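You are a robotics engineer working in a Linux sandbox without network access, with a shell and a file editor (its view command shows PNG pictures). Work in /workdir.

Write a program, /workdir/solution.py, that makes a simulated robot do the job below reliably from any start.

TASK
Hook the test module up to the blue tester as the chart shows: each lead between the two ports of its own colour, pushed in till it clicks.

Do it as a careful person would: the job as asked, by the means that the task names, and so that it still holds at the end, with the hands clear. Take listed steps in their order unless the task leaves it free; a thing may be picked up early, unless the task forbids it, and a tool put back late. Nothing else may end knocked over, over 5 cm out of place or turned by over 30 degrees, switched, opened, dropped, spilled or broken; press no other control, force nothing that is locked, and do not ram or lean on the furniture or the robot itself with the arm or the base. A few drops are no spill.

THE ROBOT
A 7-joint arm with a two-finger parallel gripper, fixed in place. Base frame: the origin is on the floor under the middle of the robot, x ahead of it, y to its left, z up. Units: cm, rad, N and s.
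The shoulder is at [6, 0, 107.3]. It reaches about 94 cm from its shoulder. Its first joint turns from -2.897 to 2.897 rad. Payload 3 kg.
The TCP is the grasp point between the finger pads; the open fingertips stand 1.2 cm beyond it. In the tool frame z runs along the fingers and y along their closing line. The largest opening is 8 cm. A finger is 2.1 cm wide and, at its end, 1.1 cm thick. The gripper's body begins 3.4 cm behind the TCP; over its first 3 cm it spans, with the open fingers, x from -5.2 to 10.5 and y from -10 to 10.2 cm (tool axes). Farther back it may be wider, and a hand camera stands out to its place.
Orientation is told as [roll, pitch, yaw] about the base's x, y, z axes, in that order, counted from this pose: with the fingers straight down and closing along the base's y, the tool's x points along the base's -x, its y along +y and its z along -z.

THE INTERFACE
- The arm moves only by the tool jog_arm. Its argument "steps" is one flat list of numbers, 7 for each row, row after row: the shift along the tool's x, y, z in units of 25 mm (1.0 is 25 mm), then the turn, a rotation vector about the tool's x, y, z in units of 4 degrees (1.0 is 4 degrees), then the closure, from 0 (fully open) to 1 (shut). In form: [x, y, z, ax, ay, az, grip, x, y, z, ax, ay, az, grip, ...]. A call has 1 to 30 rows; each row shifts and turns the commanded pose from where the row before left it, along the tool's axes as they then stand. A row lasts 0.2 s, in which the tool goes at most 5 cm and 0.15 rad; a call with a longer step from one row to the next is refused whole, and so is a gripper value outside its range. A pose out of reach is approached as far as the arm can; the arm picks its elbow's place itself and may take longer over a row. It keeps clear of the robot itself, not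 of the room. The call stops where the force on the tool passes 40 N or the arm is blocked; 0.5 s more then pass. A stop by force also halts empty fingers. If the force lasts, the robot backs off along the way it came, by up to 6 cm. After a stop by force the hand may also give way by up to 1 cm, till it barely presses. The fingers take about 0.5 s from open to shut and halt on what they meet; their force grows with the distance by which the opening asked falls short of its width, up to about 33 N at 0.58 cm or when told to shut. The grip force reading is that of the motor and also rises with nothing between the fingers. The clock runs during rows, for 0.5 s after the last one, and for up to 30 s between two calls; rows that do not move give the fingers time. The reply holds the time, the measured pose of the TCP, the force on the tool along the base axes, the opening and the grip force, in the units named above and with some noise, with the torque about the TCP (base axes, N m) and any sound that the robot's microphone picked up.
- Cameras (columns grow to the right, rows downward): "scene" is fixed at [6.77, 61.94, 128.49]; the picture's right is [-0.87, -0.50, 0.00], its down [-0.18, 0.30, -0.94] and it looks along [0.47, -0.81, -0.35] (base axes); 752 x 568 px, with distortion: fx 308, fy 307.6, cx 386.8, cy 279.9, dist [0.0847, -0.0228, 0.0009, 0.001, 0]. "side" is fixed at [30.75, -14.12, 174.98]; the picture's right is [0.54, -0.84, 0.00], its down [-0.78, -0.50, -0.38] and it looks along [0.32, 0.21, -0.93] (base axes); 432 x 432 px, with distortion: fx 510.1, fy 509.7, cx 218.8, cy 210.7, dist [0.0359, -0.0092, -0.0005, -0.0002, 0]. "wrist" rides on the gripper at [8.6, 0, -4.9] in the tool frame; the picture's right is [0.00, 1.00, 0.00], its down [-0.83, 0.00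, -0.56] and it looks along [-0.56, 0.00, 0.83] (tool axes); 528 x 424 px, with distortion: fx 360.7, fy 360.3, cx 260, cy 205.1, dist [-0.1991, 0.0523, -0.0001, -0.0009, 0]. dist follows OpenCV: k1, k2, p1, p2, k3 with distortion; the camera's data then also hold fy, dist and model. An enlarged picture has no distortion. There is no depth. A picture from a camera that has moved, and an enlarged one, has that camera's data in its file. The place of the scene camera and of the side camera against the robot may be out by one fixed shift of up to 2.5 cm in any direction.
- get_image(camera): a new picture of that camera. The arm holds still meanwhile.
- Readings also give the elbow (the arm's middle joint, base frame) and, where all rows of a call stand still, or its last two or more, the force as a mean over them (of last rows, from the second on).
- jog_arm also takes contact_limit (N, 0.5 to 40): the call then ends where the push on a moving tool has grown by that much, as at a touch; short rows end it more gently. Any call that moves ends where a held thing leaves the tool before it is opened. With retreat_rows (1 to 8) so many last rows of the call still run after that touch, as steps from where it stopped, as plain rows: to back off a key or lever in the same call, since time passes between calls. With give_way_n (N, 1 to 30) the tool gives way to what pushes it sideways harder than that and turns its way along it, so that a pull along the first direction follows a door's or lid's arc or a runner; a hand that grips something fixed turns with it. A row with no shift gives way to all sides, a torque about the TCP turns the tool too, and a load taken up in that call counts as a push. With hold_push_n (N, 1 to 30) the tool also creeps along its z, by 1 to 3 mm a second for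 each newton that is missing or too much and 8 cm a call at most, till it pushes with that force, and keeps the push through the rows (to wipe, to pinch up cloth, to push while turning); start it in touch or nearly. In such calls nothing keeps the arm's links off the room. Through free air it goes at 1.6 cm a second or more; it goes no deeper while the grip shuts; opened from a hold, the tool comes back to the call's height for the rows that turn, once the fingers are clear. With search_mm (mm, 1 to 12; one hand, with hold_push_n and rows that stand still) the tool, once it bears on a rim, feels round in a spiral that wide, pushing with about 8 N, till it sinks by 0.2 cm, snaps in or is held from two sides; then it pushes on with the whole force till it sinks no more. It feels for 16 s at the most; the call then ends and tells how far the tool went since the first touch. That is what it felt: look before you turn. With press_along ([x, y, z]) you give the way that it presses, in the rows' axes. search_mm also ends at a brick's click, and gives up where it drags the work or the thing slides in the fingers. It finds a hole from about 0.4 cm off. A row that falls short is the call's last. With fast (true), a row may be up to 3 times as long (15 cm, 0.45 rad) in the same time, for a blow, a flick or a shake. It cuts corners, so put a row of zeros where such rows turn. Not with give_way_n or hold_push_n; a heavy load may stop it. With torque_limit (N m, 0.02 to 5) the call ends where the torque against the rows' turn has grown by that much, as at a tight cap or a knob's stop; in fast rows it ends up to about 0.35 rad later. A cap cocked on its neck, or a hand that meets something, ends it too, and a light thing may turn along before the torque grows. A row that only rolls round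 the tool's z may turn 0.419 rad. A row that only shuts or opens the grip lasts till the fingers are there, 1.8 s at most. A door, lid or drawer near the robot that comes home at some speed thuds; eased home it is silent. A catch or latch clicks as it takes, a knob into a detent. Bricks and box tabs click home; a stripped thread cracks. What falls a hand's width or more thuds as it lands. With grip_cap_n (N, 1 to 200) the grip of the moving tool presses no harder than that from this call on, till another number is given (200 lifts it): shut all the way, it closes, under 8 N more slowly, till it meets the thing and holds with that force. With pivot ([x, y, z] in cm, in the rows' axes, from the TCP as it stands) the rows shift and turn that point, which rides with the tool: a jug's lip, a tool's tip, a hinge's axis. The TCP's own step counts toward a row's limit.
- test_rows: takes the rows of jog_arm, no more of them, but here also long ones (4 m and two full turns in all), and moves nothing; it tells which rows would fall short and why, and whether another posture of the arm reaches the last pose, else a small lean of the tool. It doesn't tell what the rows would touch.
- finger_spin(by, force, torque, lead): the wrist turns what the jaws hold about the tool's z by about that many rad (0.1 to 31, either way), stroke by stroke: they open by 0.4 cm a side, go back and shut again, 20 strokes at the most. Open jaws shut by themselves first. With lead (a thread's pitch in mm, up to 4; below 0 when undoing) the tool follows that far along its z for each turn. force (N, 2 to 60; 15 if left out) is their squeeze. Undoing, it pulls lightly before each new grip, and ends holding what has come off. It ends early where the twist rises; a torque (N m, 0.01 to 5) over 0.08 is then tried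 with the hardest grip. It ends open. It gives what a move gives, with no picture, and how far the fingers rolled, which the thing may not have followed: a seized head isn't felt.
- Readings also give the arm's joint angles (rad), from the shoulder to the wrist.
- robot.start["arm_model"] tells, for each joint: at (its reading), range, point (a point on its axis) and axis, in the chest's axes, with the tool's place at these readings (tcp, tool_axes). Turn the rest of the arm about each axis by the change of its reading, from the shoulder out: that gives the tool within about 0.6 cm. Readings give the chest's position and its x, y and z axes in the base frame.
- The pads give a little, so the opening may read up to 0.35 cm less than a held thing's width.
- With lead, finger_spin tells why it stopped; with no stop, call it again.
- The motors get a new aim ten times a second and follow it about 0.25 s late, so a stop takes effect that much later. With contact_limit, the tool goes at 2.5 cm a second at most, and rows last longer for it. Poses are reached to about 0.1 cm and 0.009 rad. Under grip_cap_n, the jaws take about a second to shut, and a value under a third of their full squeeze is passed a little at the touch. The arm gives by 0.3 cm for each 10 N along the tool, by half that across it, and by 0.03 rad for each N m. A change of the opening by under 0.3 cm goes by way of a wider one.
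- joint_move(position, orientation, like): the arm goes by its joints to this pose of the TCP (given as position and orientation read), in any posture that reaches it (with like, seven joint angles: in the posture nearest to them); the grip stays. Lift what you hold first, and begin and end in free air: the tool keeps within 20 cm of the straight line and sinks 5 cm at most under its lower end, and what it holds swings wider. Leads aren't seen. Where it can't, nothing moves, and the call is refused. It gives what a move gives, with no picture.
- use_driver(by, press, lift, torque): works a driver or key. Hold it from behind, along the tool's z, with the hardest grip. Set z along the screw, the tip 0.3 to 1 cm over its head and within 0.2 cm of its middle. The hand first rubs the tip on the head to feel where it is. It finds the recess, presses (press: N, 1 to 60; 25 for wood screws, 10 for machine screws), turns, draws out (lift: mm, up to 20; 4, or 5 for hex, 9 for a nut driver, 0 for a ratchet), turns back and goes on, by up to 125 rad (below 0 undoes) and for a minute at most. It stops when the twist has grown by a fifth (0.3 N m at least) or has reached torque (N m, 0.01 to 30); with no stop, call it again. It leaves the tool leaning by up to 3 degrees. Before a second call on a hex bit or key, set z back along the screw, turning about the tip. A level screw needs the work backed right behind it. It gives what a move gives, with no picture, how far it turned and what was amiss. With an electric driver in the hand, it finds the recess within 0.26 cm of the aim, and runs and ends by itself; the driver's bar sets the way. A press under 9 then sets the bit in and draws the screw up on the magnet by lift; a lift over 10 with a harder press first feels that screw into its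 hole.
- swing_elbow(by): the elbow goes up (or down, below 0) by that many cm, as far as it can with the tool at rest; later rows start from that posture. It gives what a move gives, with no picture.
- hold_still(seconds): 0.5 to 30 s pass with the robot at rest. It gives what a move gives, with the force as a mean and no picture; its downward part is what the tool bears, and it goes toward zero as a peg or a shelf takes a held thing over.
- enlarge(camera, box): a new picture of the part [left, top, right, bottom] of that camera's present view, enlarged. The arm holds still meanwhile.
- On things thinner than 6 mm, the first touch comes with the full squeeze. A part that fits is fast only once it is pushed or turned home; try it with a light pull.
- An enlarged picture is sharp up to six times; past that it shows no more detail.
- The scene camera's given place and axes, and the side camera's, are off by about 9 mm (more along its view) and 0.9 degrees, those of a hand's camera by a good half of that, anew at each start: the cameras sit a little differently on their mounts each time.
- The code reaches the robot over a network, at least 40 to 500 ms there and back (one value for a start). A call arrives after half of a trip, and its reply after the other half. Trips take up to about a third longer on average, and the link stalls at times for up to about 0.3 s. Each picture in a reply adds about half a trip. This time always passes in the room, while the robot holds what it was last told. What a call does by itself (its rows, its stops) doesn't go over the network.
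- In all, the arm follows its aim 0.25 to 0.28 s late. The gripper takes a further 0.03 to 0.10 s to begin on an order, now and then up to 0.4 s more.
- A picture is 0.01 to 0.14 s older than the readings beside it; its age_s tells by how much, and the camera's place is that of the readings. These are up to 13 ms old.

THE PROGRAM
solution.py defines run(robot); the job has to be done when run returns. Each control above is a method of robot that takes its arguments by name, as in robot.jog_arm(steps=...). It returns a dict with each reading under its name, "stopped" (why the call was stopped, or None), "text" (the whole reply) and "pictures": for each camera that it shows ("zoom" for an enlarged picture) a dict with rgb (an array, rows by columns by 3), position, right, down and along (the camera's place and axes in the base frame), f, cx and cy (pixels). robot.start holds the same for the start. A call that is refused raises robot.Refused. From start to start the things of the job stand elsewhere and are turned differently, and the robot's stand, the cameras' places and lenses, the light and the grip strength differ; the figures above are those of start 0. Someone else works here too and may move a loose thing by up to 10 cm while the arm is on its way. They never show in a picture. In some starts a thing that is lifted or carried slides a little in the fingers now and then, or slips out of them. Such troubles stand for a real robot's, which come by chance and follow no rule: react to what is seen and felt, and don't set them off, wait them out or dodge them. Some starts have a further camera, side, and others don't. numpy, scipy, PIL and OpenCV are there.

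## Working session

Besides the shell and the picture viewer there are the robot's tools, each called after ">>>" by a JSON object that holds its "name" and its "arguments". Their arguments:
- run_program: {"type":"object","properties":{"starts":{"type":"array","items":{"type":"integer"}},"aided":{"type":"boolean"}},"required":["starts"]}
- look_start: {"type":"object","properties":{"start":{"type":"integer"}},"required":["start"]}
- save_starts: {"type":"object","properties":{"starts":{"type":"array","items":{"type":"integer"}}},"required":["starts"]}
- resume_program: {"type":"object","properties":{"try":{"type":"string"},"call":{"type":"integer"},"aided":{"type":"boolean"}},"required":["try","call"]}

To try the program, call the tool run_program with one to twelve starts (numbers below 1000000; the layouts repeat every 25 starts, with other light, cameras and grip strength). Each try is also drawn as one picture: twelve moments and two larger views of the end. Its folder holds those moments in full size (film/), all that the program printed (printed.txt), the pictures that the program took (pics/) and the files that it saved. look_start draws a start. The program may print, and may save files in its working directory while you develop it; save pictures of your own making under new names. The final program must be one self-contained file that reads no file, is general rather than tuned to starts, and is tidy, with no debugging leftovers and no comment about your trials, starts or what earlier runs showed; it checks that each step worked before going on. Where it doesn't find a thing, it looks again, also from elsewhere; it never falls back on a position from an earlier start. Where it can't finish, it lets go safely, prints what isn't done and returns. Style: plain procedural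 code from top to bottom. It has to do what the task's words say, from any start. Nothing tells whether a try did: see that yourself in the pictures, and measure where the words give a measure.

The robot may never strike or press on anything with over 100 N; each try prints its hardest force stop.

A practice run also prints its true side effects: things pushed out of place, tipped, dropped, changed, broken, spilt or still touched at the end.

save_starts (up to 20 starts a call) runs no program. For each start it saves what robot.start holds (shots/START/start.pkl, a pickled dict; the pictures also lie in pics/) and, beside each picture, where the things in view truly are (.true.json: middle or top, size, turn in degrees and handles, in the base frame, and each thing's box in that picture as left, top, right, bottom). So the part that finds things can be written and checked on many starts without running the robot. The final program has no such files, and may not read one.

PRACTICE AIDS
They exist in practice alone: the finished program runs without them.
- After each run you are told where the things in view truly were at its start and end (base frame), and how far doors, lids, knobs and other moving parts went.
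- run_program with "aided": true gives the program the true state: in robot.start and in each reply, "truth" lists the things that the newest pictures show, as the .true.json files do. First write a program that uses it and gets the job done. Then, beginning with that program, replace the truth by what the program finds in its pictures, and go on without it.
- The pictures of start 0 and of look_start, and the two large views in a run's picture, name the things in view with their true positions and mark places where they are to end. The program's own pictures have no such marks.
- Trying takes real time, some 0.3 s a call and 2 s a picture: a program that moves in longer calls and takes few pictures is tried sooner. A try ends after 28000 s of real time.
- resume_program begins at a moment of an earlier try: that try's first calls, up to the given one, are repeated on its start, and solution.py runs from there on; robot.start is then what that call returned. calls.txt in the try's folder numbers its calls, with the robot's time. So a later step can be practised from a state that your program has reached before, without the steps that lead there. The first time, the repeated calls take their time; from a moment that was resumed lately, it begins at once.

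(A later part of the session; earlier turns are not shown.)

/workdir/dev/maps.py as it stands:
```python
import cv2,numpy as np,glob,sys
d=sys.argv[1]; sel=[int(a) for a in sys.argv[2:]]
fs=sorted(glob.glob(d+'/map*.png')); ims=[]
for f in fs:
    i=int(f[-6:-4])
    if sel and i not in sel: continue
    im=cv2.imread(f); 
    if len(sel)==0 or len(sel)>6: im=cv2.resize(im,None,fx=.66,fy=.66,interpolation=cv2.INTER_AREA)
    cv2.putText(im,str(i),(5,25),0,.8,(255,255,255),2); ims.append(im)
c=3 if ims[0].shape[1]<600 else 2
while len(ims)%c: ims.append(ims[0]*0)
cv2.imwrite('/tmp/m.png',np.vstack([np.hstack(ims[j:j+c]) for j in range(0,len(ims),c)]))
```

View /tmp/m.png

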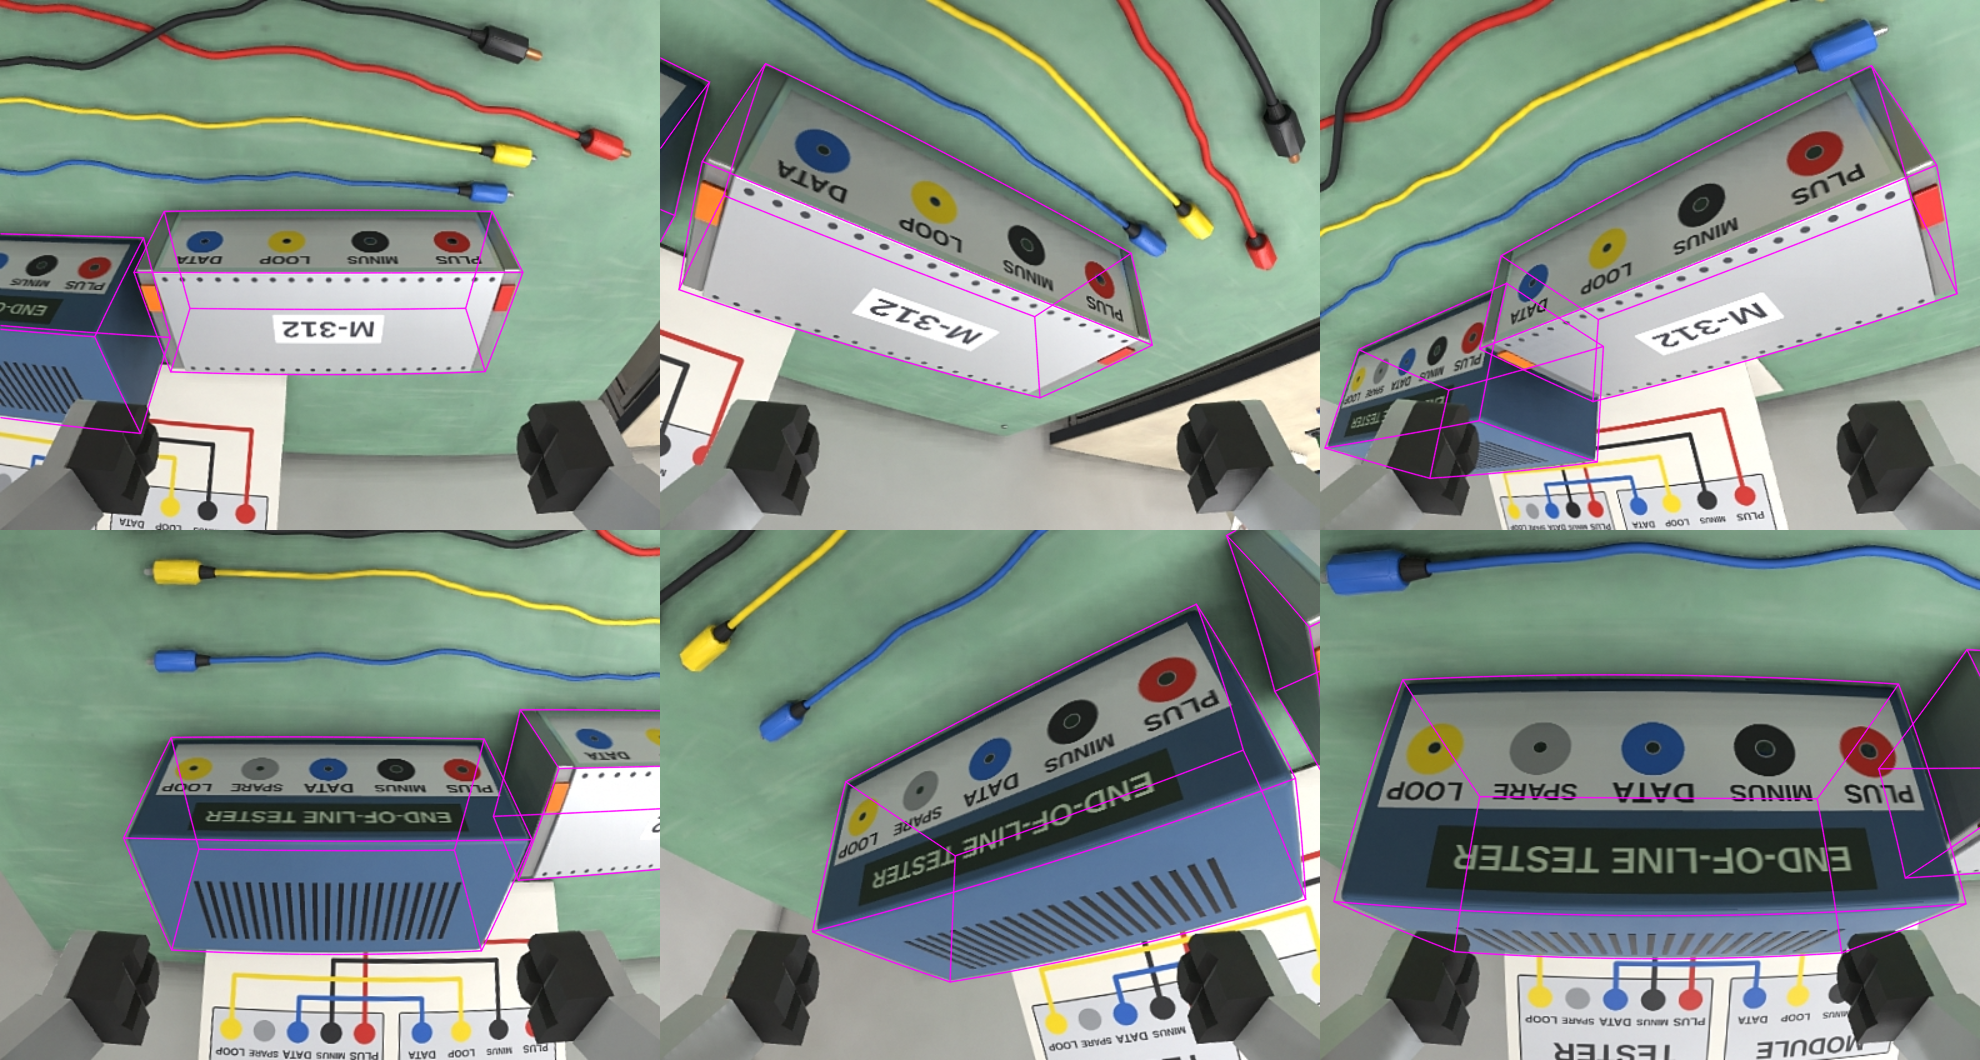

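```bash
cd /workdir; cat runs/016_start213/log.txt | cut -c1-230 | grep -v -E 'look|push|carry.*True None' ; python dev/maps.py runs/016_start213
```

```text
DBG calib [13, 14] 0.146 [(array([51.48, 41.99, 78.79]), np.float64(49.19)), (array([23.47, 62.84, 78.8 ]), np.float64(50.45))]
   opt sh m-red 1.5+3.0   opt pl m-blue 1.5+1.8   opt sh m-blue 2.0+1.1   opt ra m-red 2.0+3.6   opt sh m-yellow 3.0+6.1
0 shift module blue t 63.4 8 / 8
  grip 1.55 [ 0.07 -0.01  0.03] F[0.2, -0.6, 0.6] c0.2 body0 turn 15 tilt 4.0 op 4.1 cov False
   opt pl m-blue 0.0+0.0
1 plug_in module blue t 122.2 8 / 8
  grip 1.53 [ 0.01 -0.01 -0.02] F[1.3, -0.2, 0.3] c0.0 body1 turn 0 tilt 20.0 op 3.5 cov False
  search [-0.16  0.07  0.18] op 1.53 snaps 1
   opt sh m-yellow 0.0+2.2   opt ra m-yellow 0.5+8.0   opt sh m-red 1.5+2.9   opt ra m-red 2.0+1.9
2 shift module yellow t 194.0 7 / 7
  grip 1.54 [-0.08  0.05 -0.05] F[0.1, -0.8, -0.1] c1.6 body0 turn 210 tilt 4.0 op 5.0 cov False
   opt sh m-red 1.5+3.4   opt ra m-red 2.0+4.9   opt sh t-yellow 3.9+15.4   opt sh t-blue 3.9+2.3   opt sh m-yellow 4.0+0.4
3 shift module yellow t 255.9 7 / 7
  grip 1.55 [ 0.06 -0.01  0.01] F[-0.2, 0.2, 0.8] c0.1 body0 turn 0 tilt 4.0 op 3.5 cov False
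   opt sh m-red 1.5+2.9   opt ra m-red 2.0+4.6   opt sh t-yellow 3.9+14.4   opt sh t-blue 3.9+2.2
4 shift module red t 311.8 7 / 7
   opt ra m-red 2.0+4.4   opt sh m-red 3.5+3.8   opt sh t-yellow 3.9+14.3   opt sh t-blue 3.9+2.3   opt sh t-red 4.4+0.2   opt ra t-yellow 4.4+4.9   opt ra t-blue 4.4+0.8
5 shift tester red t 339.3 7 / 7
  grip 1.91 [-0.01 -0.02  0.03] F[-0.9, -0.2, -0.1] c0.1 body0 turn 0 tilt 4.0 op 3.8 cov False
   opt ra m-red 2.0+4.7   opt sh m-red 3.5+3.9   opt sh t-yellow 3.9+15.3   opt sh t-blue 3.9+2.0   opt ra t-yellow 4.4+4.9   opt ra t-blue 4.4+0.7   opt ra m-yellow 5.0+0.7
6 rake tester blue t 397.8 7 / 7
  rake down [-0.01  0.08  0.07] False 5 [-2. -2.  0.]
  rake end [0.08 0.16 0.14] False [-0.2, -0.3, 0.0]
   opt ra m-red 2.0+4.5   opt sh m-red 3.5+3.9   opt sh t-yellow 3.9+16.0   opt sh t-blue 3.9+1.2   opt ra t-yellow 4.4+3.5   opt ra m-yellow 5.0+0.6
7 shift tester blue t 438.6 7 / 7
  grip 1.54 [-0.01  0.11  0.05] F[-0.6, -1.1, 0.8] c0.6 body0 turn -15 tilt 4.0 op 4.1 cov False
   opt ra m-red 2.0+4.1   opt sh m-red 3.5+2.9   opt sh t-yellow 3.9+3.5   opt ra t-yellow 4.4+1.2   opt ra m-yellow 5.0+0.4
8 rake module yellow t 501.1 7 / 7
  rake down [ 0.05 -0.06 -0.03] False 5 [-2. -2.  0.]
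  rake end [ 0.06 -0.02 -0.01] False [-0.3, -0.8, 0.1]
   opt sh m-black 1.5+0.4
9 shift module black t 539.6 7 / 7
  grip 1.89 [ 0.07 -0.07  0.03] F[0.1, -0.2, 0.0] c0.1 body0 turn 0 tilt 4.0 op 3.8 cov False
   opt ra m-red 2.0+3.8   opt sh m-red 3.5+3.0   opt sh t-yellow 3.9+3.5   opt ra t-yellow 4.4+1.1
10 rake tester yellow t 586.1 7 / 7
  rake down [-0.09  0.05 -0.1 ] False 14 [-1. -6. -0.]
  rake end [-0.09  0.05 -0.05] False [-1.0, 0.5, 0.5]
   opt ra m-red 2.0+4.1   opt pl t-red 3.1+0.0
11 plug_in tester red t 625.1 7 / 7
  grip 1.92 [-0.02 -0.07 -0.04] F[0.9, -0.3, 0.6] c0.0 body1 turn 0 tilt 30.0 op 3.8 cov False
   opt pl m-yellow 0.0+0.0
12 plug_in module yellow t 700.1 6 / 6
  grip 1.52 [ 0.05 -0.01 -0.  ] F[0.2, 0.8, -0.4] c0.0 body1 turn 0 tilt 20.0 op 3.5 cov False
   opt sh t-black 1.6+0.5   opt ra m-red 2.0+1.4   opt ra t-black 2.1+inf
13 shift tester black t 773.6 5 / 5
  grip 1.89 [ 0.01 -0.06  0.05] F[0.1, -0.2, -1.1] c0.1 body0 turn 0 tilt 4.0 op 3.8 cov False
   opt pl t-black 1.6+0.4
14 plug_in tester black t 823.8 5 / 5
  grip 1.9 [ 0.05  0.01 -0.04] F[0.3, -0.5, 0.1] c0.3 body1 turn 0 tilt 30.0 op 3.8 cov False
   opt ra m-red 2.0+1.3   opt sh t-yellow 3.1+0.9
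15 rake module red t 885.6 4 / 4
  rake down [ 0.1  -0.03  1.03] True 23 [-10.  -4.  -0.]
   opt sh t-yellow 3.1+0.8   opt sh m-red 3.5+2.5
16 shift tester yellow t 917.2 4 / 4
  grip 1.5 [-0.01  0.06 -0.04] F[-0.1, 0.2, 1.2] c0.1 body0 turn 0 tilt 4.0 op 3.5 cov False
   opt sh m-red 3.5+2.1   opt sh t-blue 3.6+0.4
17 shift tester blue t 971.3 4 / 4
   opt sh m-red 3.5+2.1   opt sh m-black 4.0+0.1   opt ra m-red 4.0+1.2   opt ra t-blue 4.1+1.9
18 shift module black t 984.0 4 / 4
  grip 1.9 [0.1  0.04 0.03] F[-0.4, 0.5, 0.0] c0.1 body0 turn 0 tilt 4.0 op 3.8 cov False
   opt sh m-red 3.5+2.6   opt ra m-red 4.0+1.5   opt ra t-blue 4.1+2.0   opt ra m-black 5.0+0.3
19 rake module black t 1031.0 4 / 4
  rake down [-0.08  0.11 -0.11] False 5 [-2. -2.  0.]
  rake end [ 0.08  0.02 -0.09] False [-0.1, 0.1, -0.2]
   opt sh m-red 3.5+2.2   opt ra m-red 4.0+1.2   opt ra t-blue 4.1+2.0
20 rake module red t 1065.9 4 / 4
  rake down [-0.15 -0.01 -0.  ] False 31 [-5. -2. -0.]
  rake end [ 3.62 -2.05  0.09] True [-0.3, 0.6, 1.6]
   opt sh m-red 3.5+1.3   opt ra t-blue 4.1+2.2
21 shift module red t 1099.7 4 / 4
  grip 1.89 [ 0.05 -0.02 -0.  ] F[-0.3, 0.2, -0.1] c1.1 body0 turn -30 tilt 27.0 op 5.3 cov False
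   opt pl m-black 0.0+0.4
22 plug_in module black t 1147.0 4 / 4
  grip 1.9 [-0.03 -0.03  0.01] F[0.6, 0.6, 0.3] c0.4 body1 turn 0 tilt 20.0 op 3.8 cov False
   opt pl m-red 0.0+0.7
23 plug_in module red t 1218.5 3 / 3
  grip 1.89 [-0.05  0.01 -0.06] F[-0.3, 0.1, -0.8] c0.8 body1 turn 0 tilt 10.0 op 3.8 cov False
   opt ra t-blue 2.5+2.8   opt sh t-blue 4.0+0.3
24 shift tester blue t 1278.8 2 / 2
  grip 1.56 [-0.04 -0.02 -0.05] F[1.3, 0.1, 0.4] c0.3 body0 turn 15 tilt 4.0 op 4.1 cov False
   opt pl t-blue 0.0+0.0
25 plug_in tester blue t 1330.2 2 / 2
  grip 1.53 [-0.05  0.02 -0.05] F[-0.1, -0.1, 0.5] c0.0 body1 turn 0 tilt 30.0 op 3.5 cov False
Not done (too many attempts). Not plugged in: yellow in the tester.
```

View /tmp/m.png

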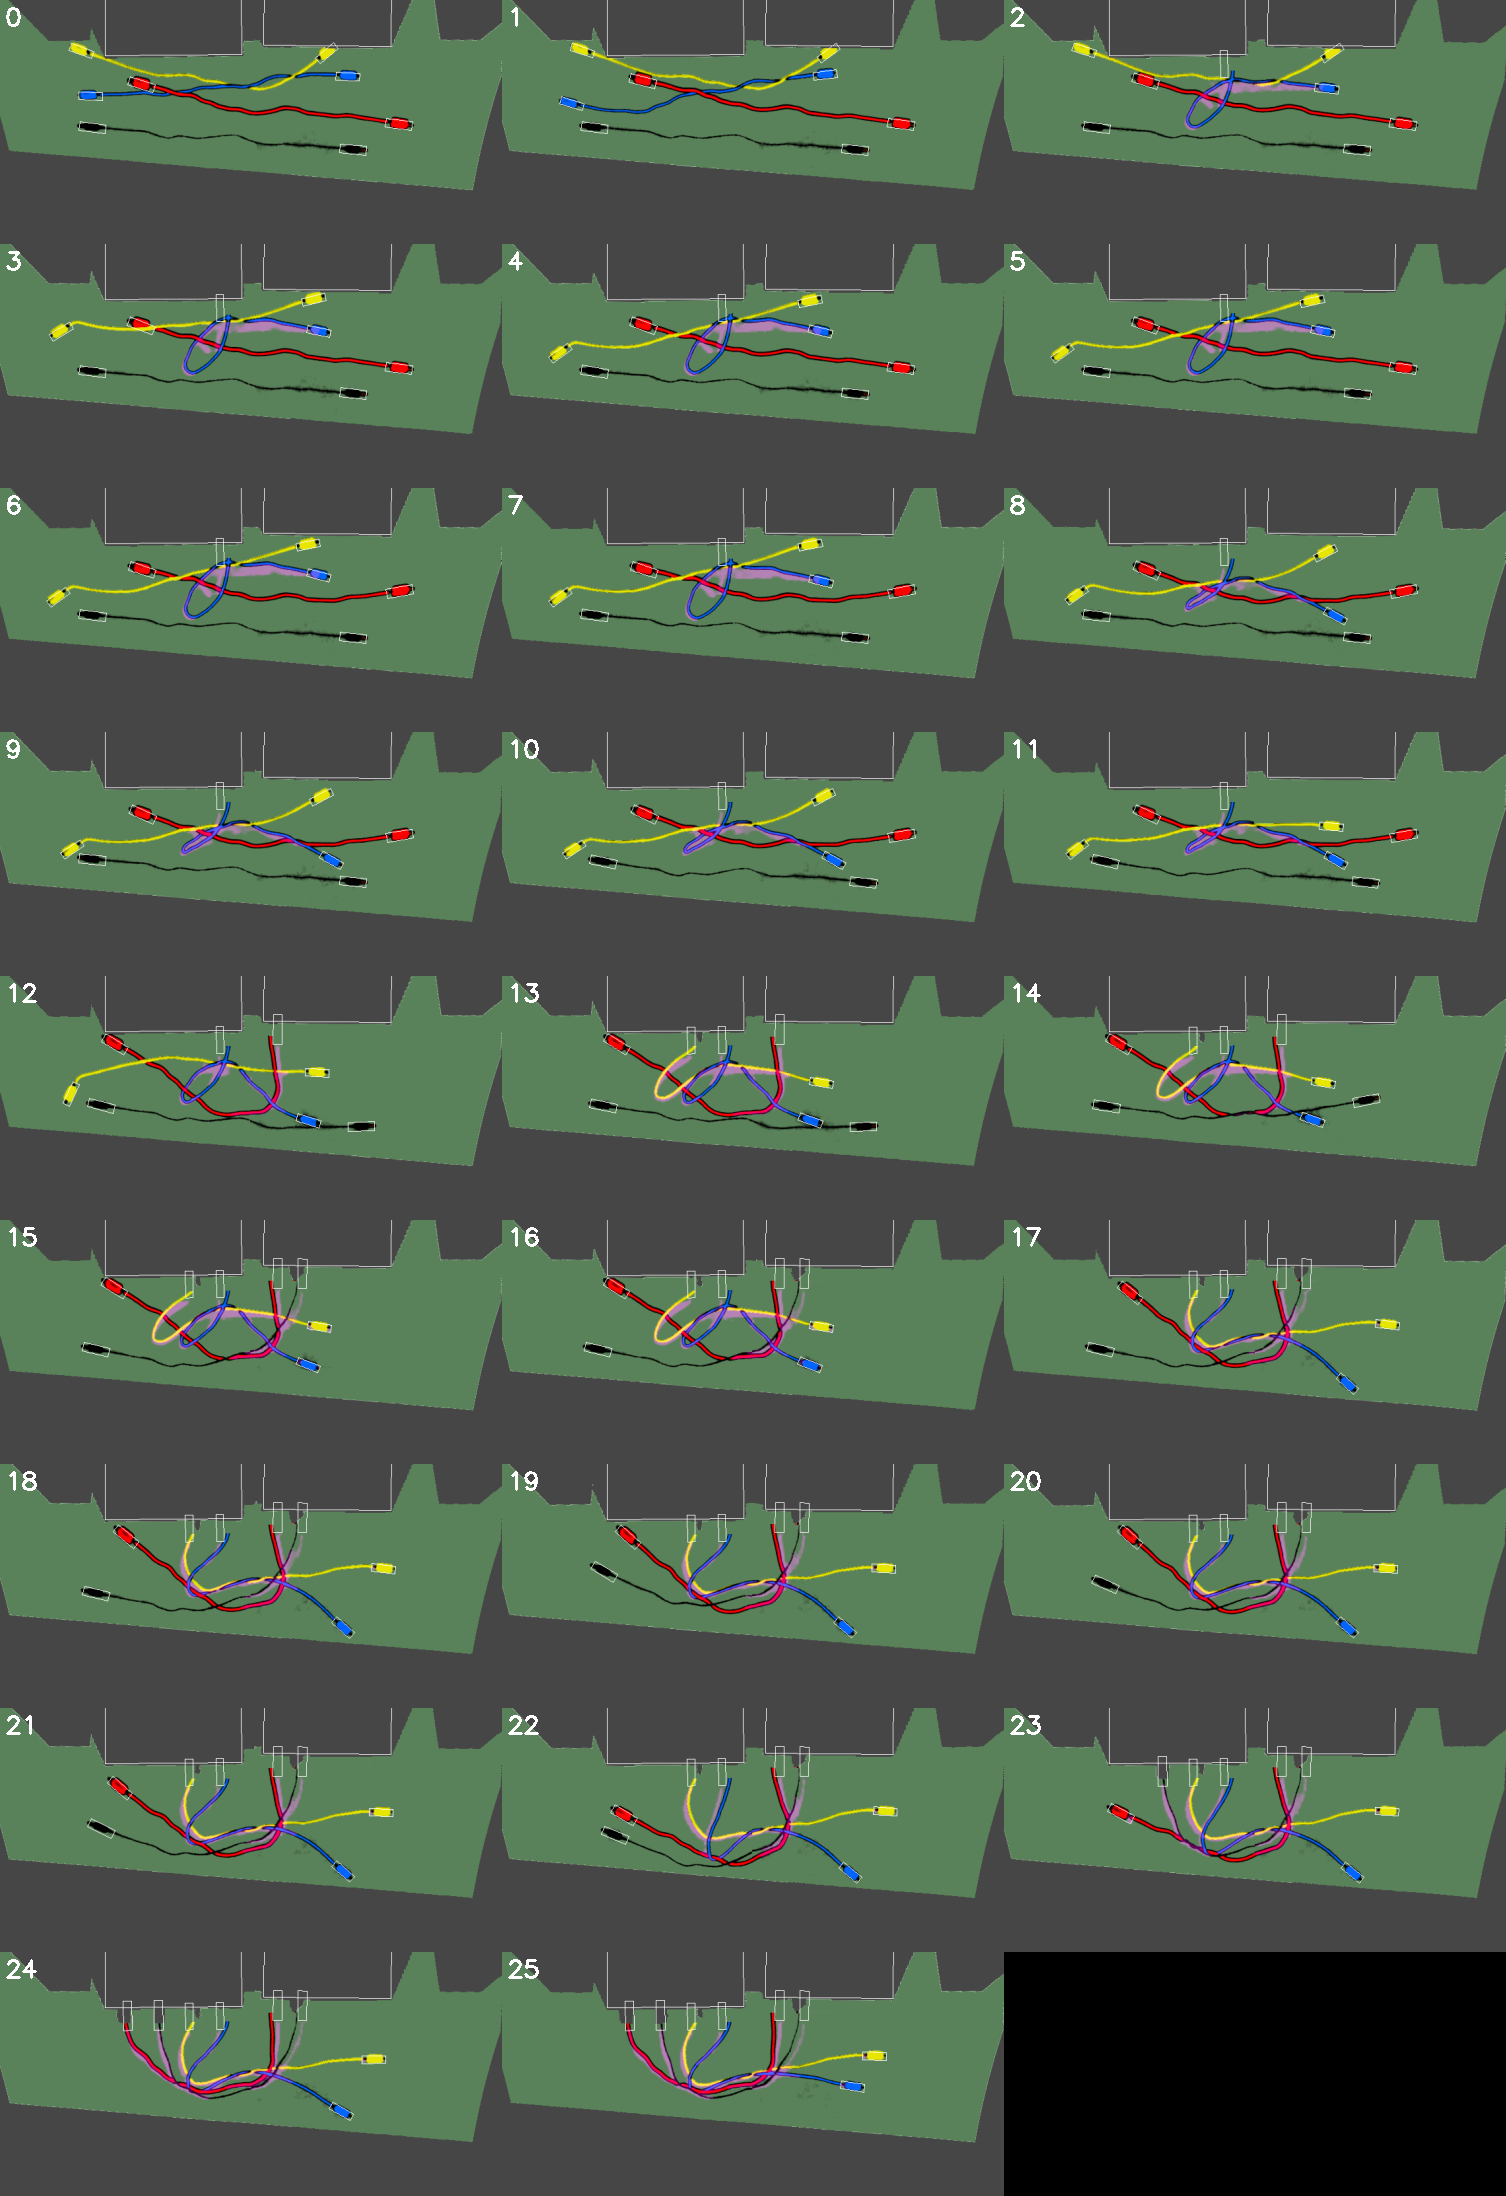

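```bash
cd /workdir; grep -A3 -E '^(4|17) shift' runs/016_start213/log.txt | cut -c1-150; echo; sed -n '/^10 /,$p' runs/016_start216/log.txt | cut -c1-230 | grep -v -E 'look|push|carry.*True None'; echo;  sed -n '/^8 /,$p' runs/016_start202/log.txt | cut -c1-230 | grep -v -E 'look|push|carry.*True None' ; python dev/maps.py runs/016_start216 10 11 12 13 14 15 16 17 18; cp /tmp/m.png /tmp/m1.png;  python dev/maps.py runs/016_start202 8 9 10 11 12 13 14 15 16 17 18 19 20 21 22; python -c "
import cv2,numpy as np
cv2.imwrite('/tmp/m.png',np.vstack([cv2.imread('/tmp/m1.png'),cv2.imread('/tmp/m.png')]))"
```

```text
4 shift module red t 311.8 7 / 7
  look q0.98 d[ 0.15 -0.03 -0.  ] h3.0 r-0.1
   opt ra m-red 2.0+4.4   opt sh m-red 3.5+3.8   opt sh t-yellow 3.9+14.3   opt sh t-blue 3.9+2.3   opt sh t-red 4.4+0.2   opt ra t-yellow 4.4+4.9   o
5 shift tester red t 339.3 7 / 7
--
17 shift tester blue t 971.3 4 / 4
   opt sh m-red 3.5+2.1   opt sh m-black 4.0+0.1   opt ra m-red 4.0+1.2   opt ra t-blue 4.1+1.9
18 shift module black t 984.0 4 / 4
  look q0.86 d[0.03 0.04 0.  ] h2.7 r-0.0

10 plug_in tester red t 486.1 4 / 4
  grip 1.89 [ 0.09 -0.01 -0.03] F[-0.1, -0.4, -0.5] c1.0 body1 turn 0 tilt 30.0 op 2.9 cov False
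   opt sh t-black 0.0+2.4   opt ra t-black 0.5+0.4
11 rake tester black t 546.1 3 / 3
  rake down [-0.04 -0.01 -0.02] False 5 [-5.  1.  0.]
  rake end [-0.03 -0.05  0.01] False [0.2, -0.3, 0.1]
   opt pl t-black 0.0+1.1
12 plug_in tester black t 574.0 3 / 3
  grip 1.91 [ 0.04 -0.08  0.04] F[0.6, 0.0, 0.4] c1.8 body1 turn 16 tilt 30.0 op 3.6 cov False
   opt sh t-blue 0.0+inf   opt ra t-blue 0.5+inf   opt sh t-yellow 12.0+0.4
13 shift tester yellow t 631.7 2 / 2
  grip 1.53 [ 0.01 -0.02 -0.08] F[0.3, 0.5, 0.6] c0.1 body0 turn 0 tilt 4.0 op 3.5 cov False
   opt sh t-blue 0.0+inf   opt ra t-blue 0.5+inf   opt sh t-yellow 14.0+0.1
14 shift tester yellow t 671.3 2 / 2
  grip 1.55 [ 0.04 -0.04 -0.02] F[-0.5, -0.2, 0.4] c0.1 body0 turn 0 tilt 4.0 op 3.5 cov False
   opt sh t-blue 0.0+inf   opt ra t-blue 0.5+inf   opt ra t-yellow 15.0+0.8
15 rake tester yellow t 713.9 2 / 2
  rake down [ 0.01  0.01 -0.03] False 5 [-3.  0.  0.]
  rake end [-0.02  0.02 -0.01] False [0.8, 0.2, 0.2]
   opt sh t-blue 0.0+inf   opt ra t-blue 0.5+inf   opt pl t-yellow 16.0+0.0
16 plug_in tester yellow t 742.4 2 / 2
  grip 1.52 [-0.    0.03 -0.02] F[-0.2, 0.4, -0.6] c0.0 body1 turn 0 tilt 30.0 op 3.5 cov False
   opt sh t-blue 0.0+inf   opt ra t-blue 0.5+inf
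Not done (no loose plug can be found and reached). Not plugged in: blue in the tester.

8 plug_in module red t 456.5 4 / 4
  grip 1.91 [0.04 0.   0.05] F[0.3, -0.5, 0.4] c0.0 body1 turn 0 tilt 20.0 op 3.8 cov False
   opt sh t-blue 1.5+3.1   opt sh t-black 2.0+0.2   opt ra t-blue 2.0+4.0
9 shift tester black t 506.1 3 / 3
  grip 1.88 [-0.02 -0.02  0.04] F[0.9, 0.0, 0.1] c0.1 body0 turn 0 tilt 4.0 op 3.8 cov False
   opt sh t-blue 1.5+3.0   opt ra t-blue 2.0+3.9   opt sh t-yellow 3.0+1.3   opt sh t-black 4.0+0.2
10 shift tester black t 545.0 3 / 3
  grip 1.9 [0.03 0.02 0.06] F[-0.3, 0.4, 0.4] c0.1 body0 turn 0 tilt 4.0 op 3.8 cov False
   opt sh t-blue 1.5+2.8   opt ra t-blue 2.0+3.8   opt sh t-yellow 3.0+1.4
11 shift tester blue t 582.1 3 / 3
  grip 1.53 [-0.02  0.05  0.07] F[0.0, 0.0, 0.6] c2.2 body0 turn 150 tilt 4.0 op 5.0 cov False
   opt pl t-black 0.0+0.0
12 plug_in tester black t 625.0 3 / 3
  grip 1.88 [ 0.01  0.04 -0.05] F[-0.4, 0.4, 0.3] c0.0 body1 turn 0 tilt 30.0 op 3.8 cov False
  seating lean 15 room 0.89
   opt pl t-blue 0.0+inf   opt sh t-yellow 1.5+0.9
13 shift tester yellow t 686.3 2 / 2
  grip 1.52 [-0.04  0.02  0.04] F[0.3, 0.0, 0.6] c0.1 body0 turn 0 tilt 4.0 op 3.5 cov False
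   opt sh t-blue 0.0+6.7   opt ra t-blue 0.5+6.1
14 rake tester blue t 750.7 1 / 2
  rake down [ 0.06 -0.03  0.06] False 5 [-3. -1.  0.]
  rake end [-0.    0.03 -0.05] False [1.4, 0.4, 0.2]
   opt sh t-blue 2.0+12.1   opt ra t-blue 2.5+5.8
15 rake tester blue t 801.5 1 / 2
  rake down [-0.01 -0.01 -0.01] False 31 [-1.  3. -0.]
  rake end [ 1.4  -1.97  0.17] True [1.7, -4.6, 7.6]
   opt sh t-blue 2.0+11.8   opt ra t-blue 4.5+5.2
16 rake tester blue t 851.9 1 / 2
  rake down [ 0.08 -0.15 -0.05] False 5 [-1.  3.  0.]
  rake end [ 1.95 -2.67 -0.07] True [0.0, 0.6, 3.2]
   opt sh t-blue 2.0+11.5   opt ra t-blue 6.5+5.3   opt pl t-yellow 10.0+0.0
17 plug_in tester yellow t 903.3 1 / 2
  grip 1.51 [ 0.03 -0.02 -0.07] F[0.3, 0.3, -0.1] c0.0 body1 turn 0 tilt 30.0 op 3.5 cov False
   opt sh t-blue 2.0+12.9   opt ra t-blue 6.5+5.9
18 rake tester blue t 977.2 0 / 1
  rake down [-0.05 -0.02  0.16] False 23 [-1.  3. -0.]
  rake end [ 0.01 -0.07  0.24] False [2.4, -0.2, 0.4]
   opt sh t-blue 2.0+14.8   opt ra t-blue 8.5+5.8
19 rake tester blue t 1027.9 0 / 1
  rake down [-0.01  0.05  0.19] False 5 [-2. -3.  0.]
  rake end [0.1  0.12 0.16] False [1.2, 1.5, -0.4]
   opt sh t-blue 2.0+11.2   opt ra t-blue 10.5+5.9
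20 shift tester blue t 1079.1 0 / 1
  grip 0.48 [-0.09  0.01  0.09] F[2.1, 1.6, 0.6] c11.2 lead6 turn -45 tilt 4.0 op 5.2 cov False
   opt sh t-blue 4.0+12.0   opt ra t-blue 10.5+6.8
21 shift tester blue t 1130.7 0 / 1
  grip 0.48 [-0.11  0.08  0.09] F[3.0, 0.9, 0.3] c12.0 lead6 turn 135 tilt 4.0 op 5.2 cov False
  STOP stopped in row 1: the force on the tool passed its limit at 40 N (the readings are from after the stop); the commanded pose is now the measured one [59.   18.15 75.27] [ 0.374  0.616 -0.038  2.138 -0.119  0.387  1.517]
   opt sh t-blue 4.0+11.6   opt ra t-blue 10.5+6.9
22 shift tester blue t 1182.3 0 / 1
  grip 0.48 [-0.06  0.04  0.09] F[2.5, 0.5, 0.3] c11.6 lead6 turn -30 tilt 17.0 op 4.1 cov False
   opt sh t-blue 8.0+13.3   opt ra t-blue 10.5+6.8
23 rake tester blue t 1234.9 0 / 1
  rake down [ 0.11 -0.13  0.06] False 5 [-2. -3.  0.]
  rake end [ 0.21 -0.02  0.06] False [1.7, 1.7, -0.2]
   opt sh t-blue 8.0+13.0   opt ra t-blue 12.5+7.1
24 rake tester blue t 1284.6 0 / 1
  rake down [-0.04 -0.09  0.48] True 14 [-3.  2. -0.]
  rake end [ 2.25 -1.08  0.56] True [0.2, -1.3, 1.6]
   opt sh t-blue 8.0+10.4   opt ra t-blue 14.5+7.8
25 shift tester blue t 1334.4 0 / 1
  grip 0.5 [-0.36  0.15  0.17] F[7.4, -0.3, 3.4] c10.4 lead6 turn -45 tilt 27.0 op 4.3 cov False
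Not done (too many attempts). Not plugged in: blue in the tester.
```

View /tmp/m.png

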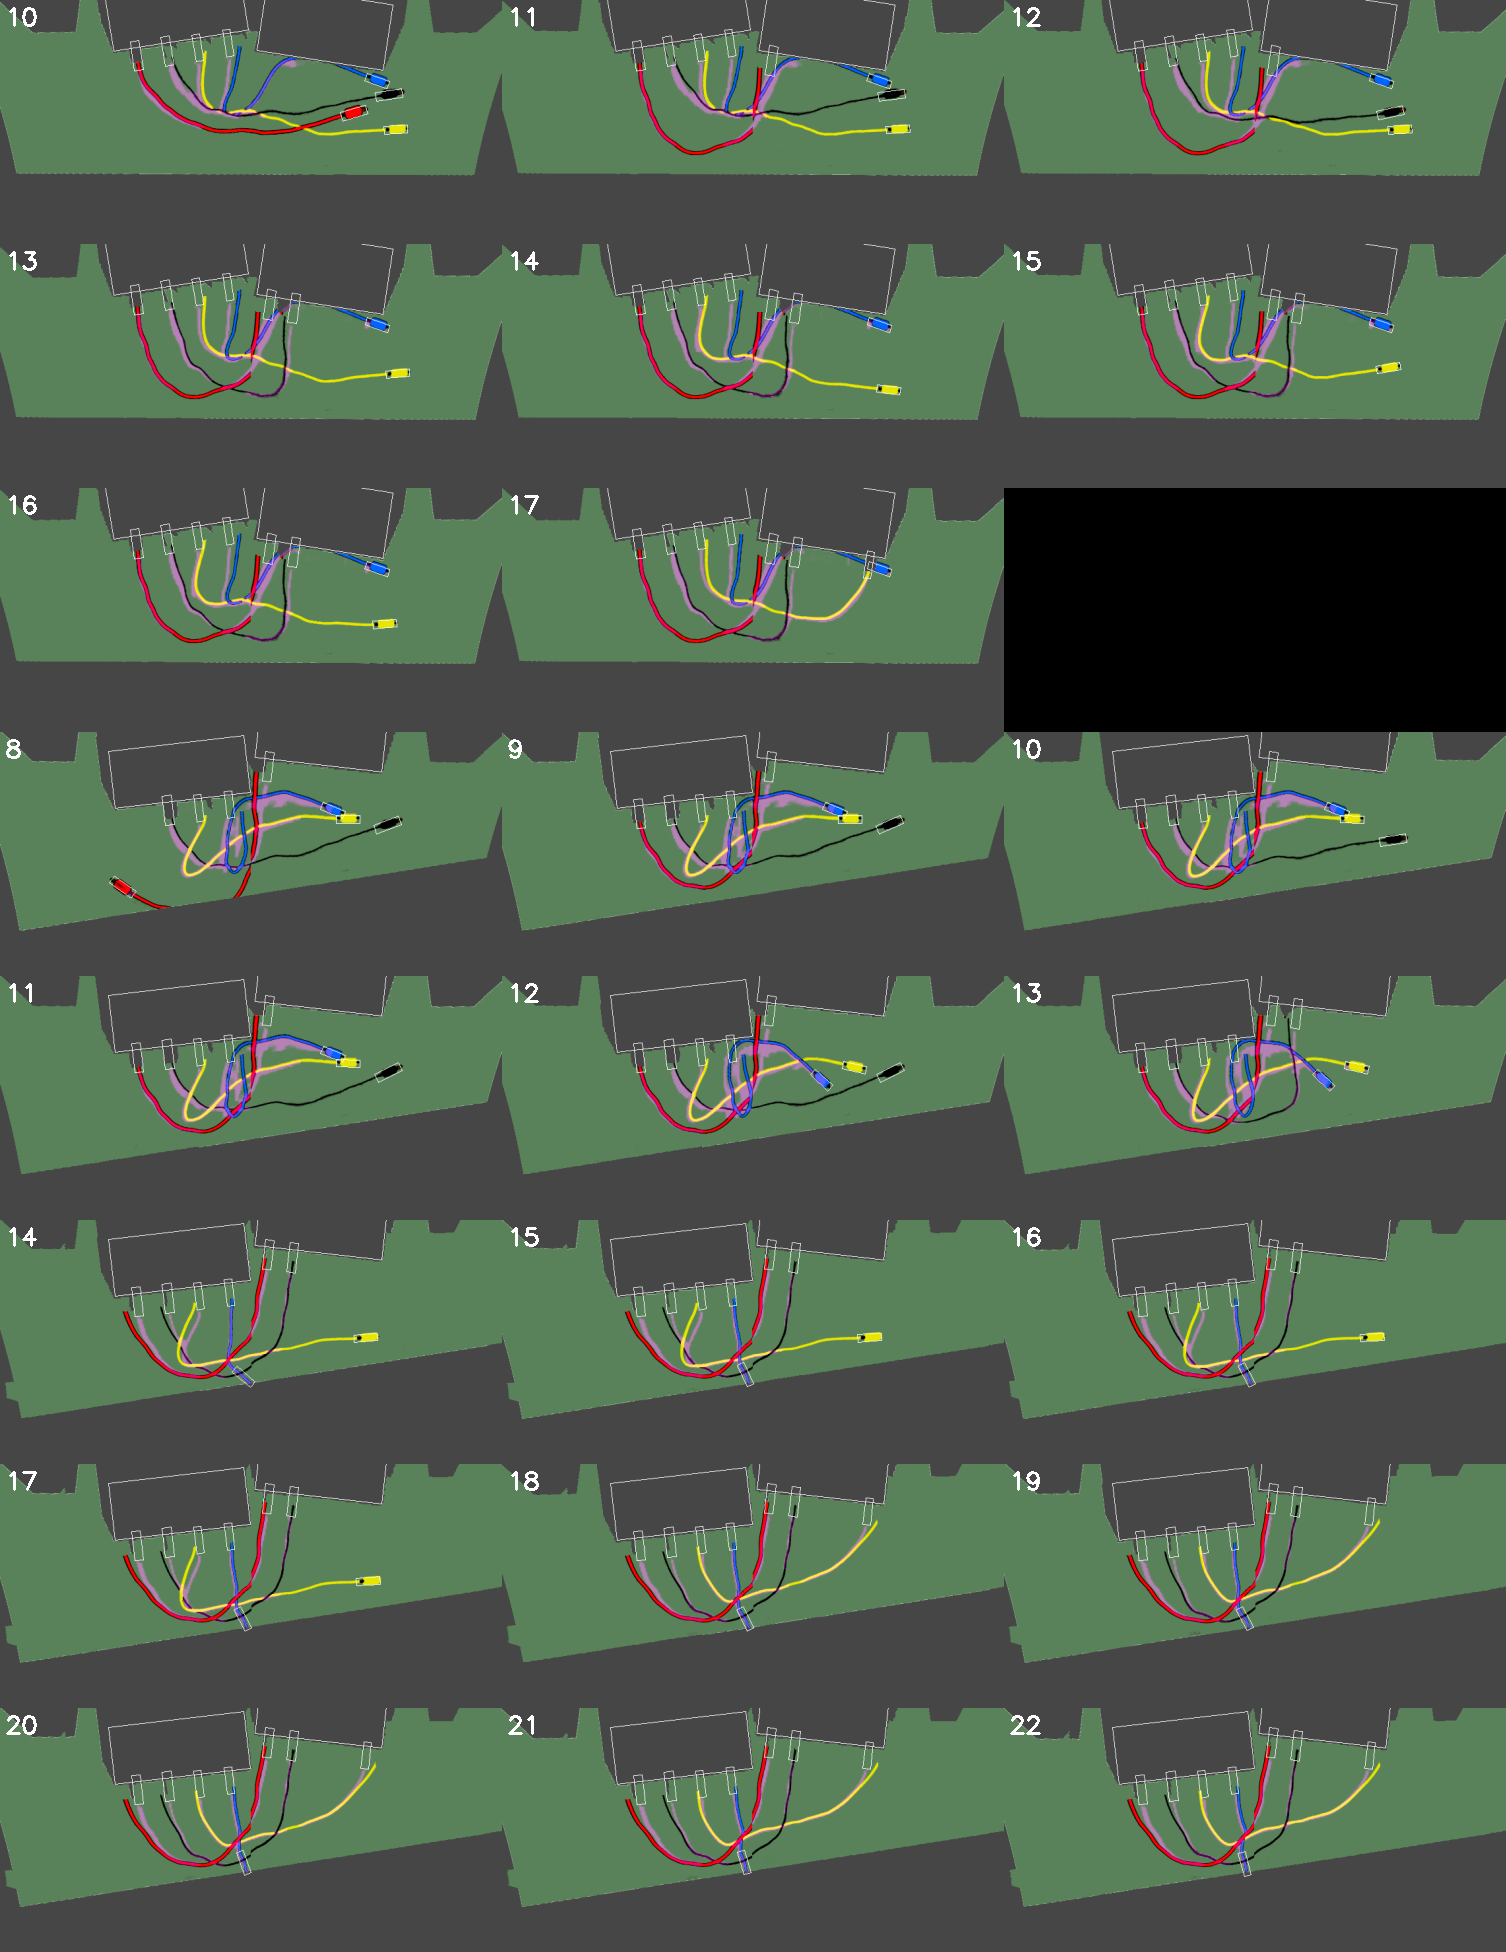

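```bash
cd /workdir; sed -n '/^7 /,/^16 /p' runs/016_start212/log.txt | cut -c1-230 | grep -v -E 'look|push|carry.*True None'; echo;  sed -n '/^6 /,$p' runs/016_start224/log.txt | cut -c1-230 | grep -v -E 'look|push|carry.*True None' ; python dev/maps.py runs/016_start212 7 8 9 10 11 12 13 14 15; cp /tmp/m.png /tmp/m1.png;  python dev/maps.py runs/016_start216 0 1 2 3 4 5 6 7 8;  cp /tmp/m.png /tmp/m2.png;  python dev/maps.py runs/016_start202 0 1 2 3 4 5 6 7; python -c "
import cv2,numpy as np
cv2.imwrite('/tmp/m.png',np.vstack([cv2.imread('/tmp/m1.png'),cv2.imread('/tmp/m2.png'),cv2.imread('/tmp/m.png')]))"
```

```text
7 plug_in tester red t 453.6 4 / 4
  grip 1.92 [0.1  0.11 0.16] F[-0.5, -0.5, 0.5] c1.7 body1 turn 0 tilt 30.0 op 3.8 cov False
   opt pl t-black 0.0+0.0
8 plug_in tester black t 520.2 3 / 3
  grip 1.9 [-0.03 -0.03 -0.05] F[0.1, -0.4, 0.3] c0.0 body1 turn 0 tilt 30.0 op 3.8 cov False
   opt sh t-blue 0.0+1.5   opt ra t-blue 0.5+2.7   opt sh t-yellow 1.5+0.7
9 shift tester blue t 585.2 2 / 2
  grip 1.56 [-0.02  0.06 -0.02] F[0.1, -0.4, -0.6] c1.3 body0 turn 30 tilt 27.0 op 5.0 cov False
   opt sh t-yellow 1.5+0.8
10 shift tester yellow t 634.9 2 / 2
  grip 1.75 [ 0.03  0.07 -0.12] F[-0.1, -1.3, -0.4] c0.7 body0 turn 0 tilt 4.0 op 3.5 cov False
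   opt pl t-blue 3.5+0.0
11 plug_in tester blue t 673.3 2 / 2
  grip 1.54 [ 0.02  0.01 -0.09] F[0.0, 0.3, -0.4] c0.0 body1 turn 0 tilt 30.0 op 3.5 cov False
   opt sh t-yellow 0.0+3.6   opt ra t-yellow 0.5+5.1
12 shift tester yellow t 764.5 0 / 1
  grip 0.41 [-0.03  0.01  0.14] F[0.9, 1.7, 0.4] c3.6 lead14 turn 45 tilt 4.0 op 5.2 cov False
  carry h0.0 False False stopped in row 5: the force on the tool changed by as much a 0.41 F[1.3, 2.7, -2.2]
   opt ra t-yellow 0.5+4.6   opt sh t-yellow 4.0+3.0
13 rake tester yellow t 838.9 0 / 1
  rake down [0.1  0.18 0.09] False 5 [-3. -1.  0.]
  rake end [0.5  0.05 0.22] True [2.0, 2.5, 1.5]
   opt ra t-yellow 2.5+4.6   opt sh t-yellow 4.0+3.2
14 rake tester yellow t 897.3 0 / 1
  rake down [ 0.08  0.03 -0.04] False 5 [-3.  1.  0.]
  rake end [ 0.06 -0.   -0.02] False [1.8, -0.3, 0.6]
   opt sh t-yellow 4.0+3.2   opt ra t-yellow 4.5+5.1
15 shift tester yellow t 956.7 0 / 1
  touch [0.03 0.07 0.27] [1.2, 0.6, 3.0] 0 4.0 2.7
   opt ra t-yellow 4.5+5.2   opt sh t-yellow 6.0+3.3
16 shift tester yellow t 1015.4 0 / 1

6 plug_in tester blue t 374.6 2 / 2
   opt sh t-yellow 1.5+1.7   opt pl t-blue 2.0+3.3   opt sh t-blue 2.0+0.7   opt ra t-yellow 2.0+5.4
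7 shift tester blue t 392.6 2 / 2
  grip 1.54 [ 0.08 -0.06  0.05] F[0.3, 0.1, 0.2] c0.5 body-1 turn 0 tilt 4.0 op 3.5 cov False
   opt pl t-blue 2.0+0.0
8 plug_in tester blue t 437.8 2 / 2
  grip 1.58 [-0.    0.04  0.  ] F[-0.4, -0.6, 0.0] c0.0 body1 turn 0 tilt 30.0 op 3.5 cov False
  SHORT [0.2 0.1 1.8] 0.01 [ 0.941  1.028 -0.639  1.391 -1.894 -0.588  2.079]
  SHORT [ 0.1  0.2 11.3] 0.01 [ 0.93   0.965 -0.614  1.428 -1.936 -0.574  2.082]
  TRAVEL STOP the force on the tool passed its limit at 40 N (the readings are from after the stop); the commanded pose is now the measured one [60.58 43.83 84.56] [61.3 41.7 94.1]
   opt sh t-yellow 0.0+0.5   opt ra t-yellow 0.5+2.1
9 shift tester yellow t 498.0 1 / 1
  early touch [ 0.06 -0.29  3.62] [0.6, -4.2, 0.1]
   opt ra t-yellow 0.5+2.1   opt sh t-yellow 2.0+1.1
10 rake tester yellow t 523.7 1 / 1
  rake down [-0.03 -0.08  0.06] False 31 [-2. -9. -0.]
  rake end [-0.18 -0.12  0.05] False [0.0, 0.7, -0.2]
   opt pl t-yellow 0.0+0.3
11 plug_in tester yellow t 556.1 1 / 1
  grip 1.57 [0.04 0.01 0.09] F[0.1, 0.1, 1.1] c0.3 body1 turn 0 tilt 30.0 op 3.5 cov False
  check m-red q1.00 out -0.10  check m-black q0.38 out 0.02  check m-yellow q1.00 out -0.15  check m-blue q1.00 out -0.17  check m-black q0.61 out -0.23
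  check t-red q1.00 out -0.21  check t-black q0.67 out -0.43  check t-yellow q1.00 out -0.13  check t-blue q1.00 out -0.25
All four leads are plugged in.
```

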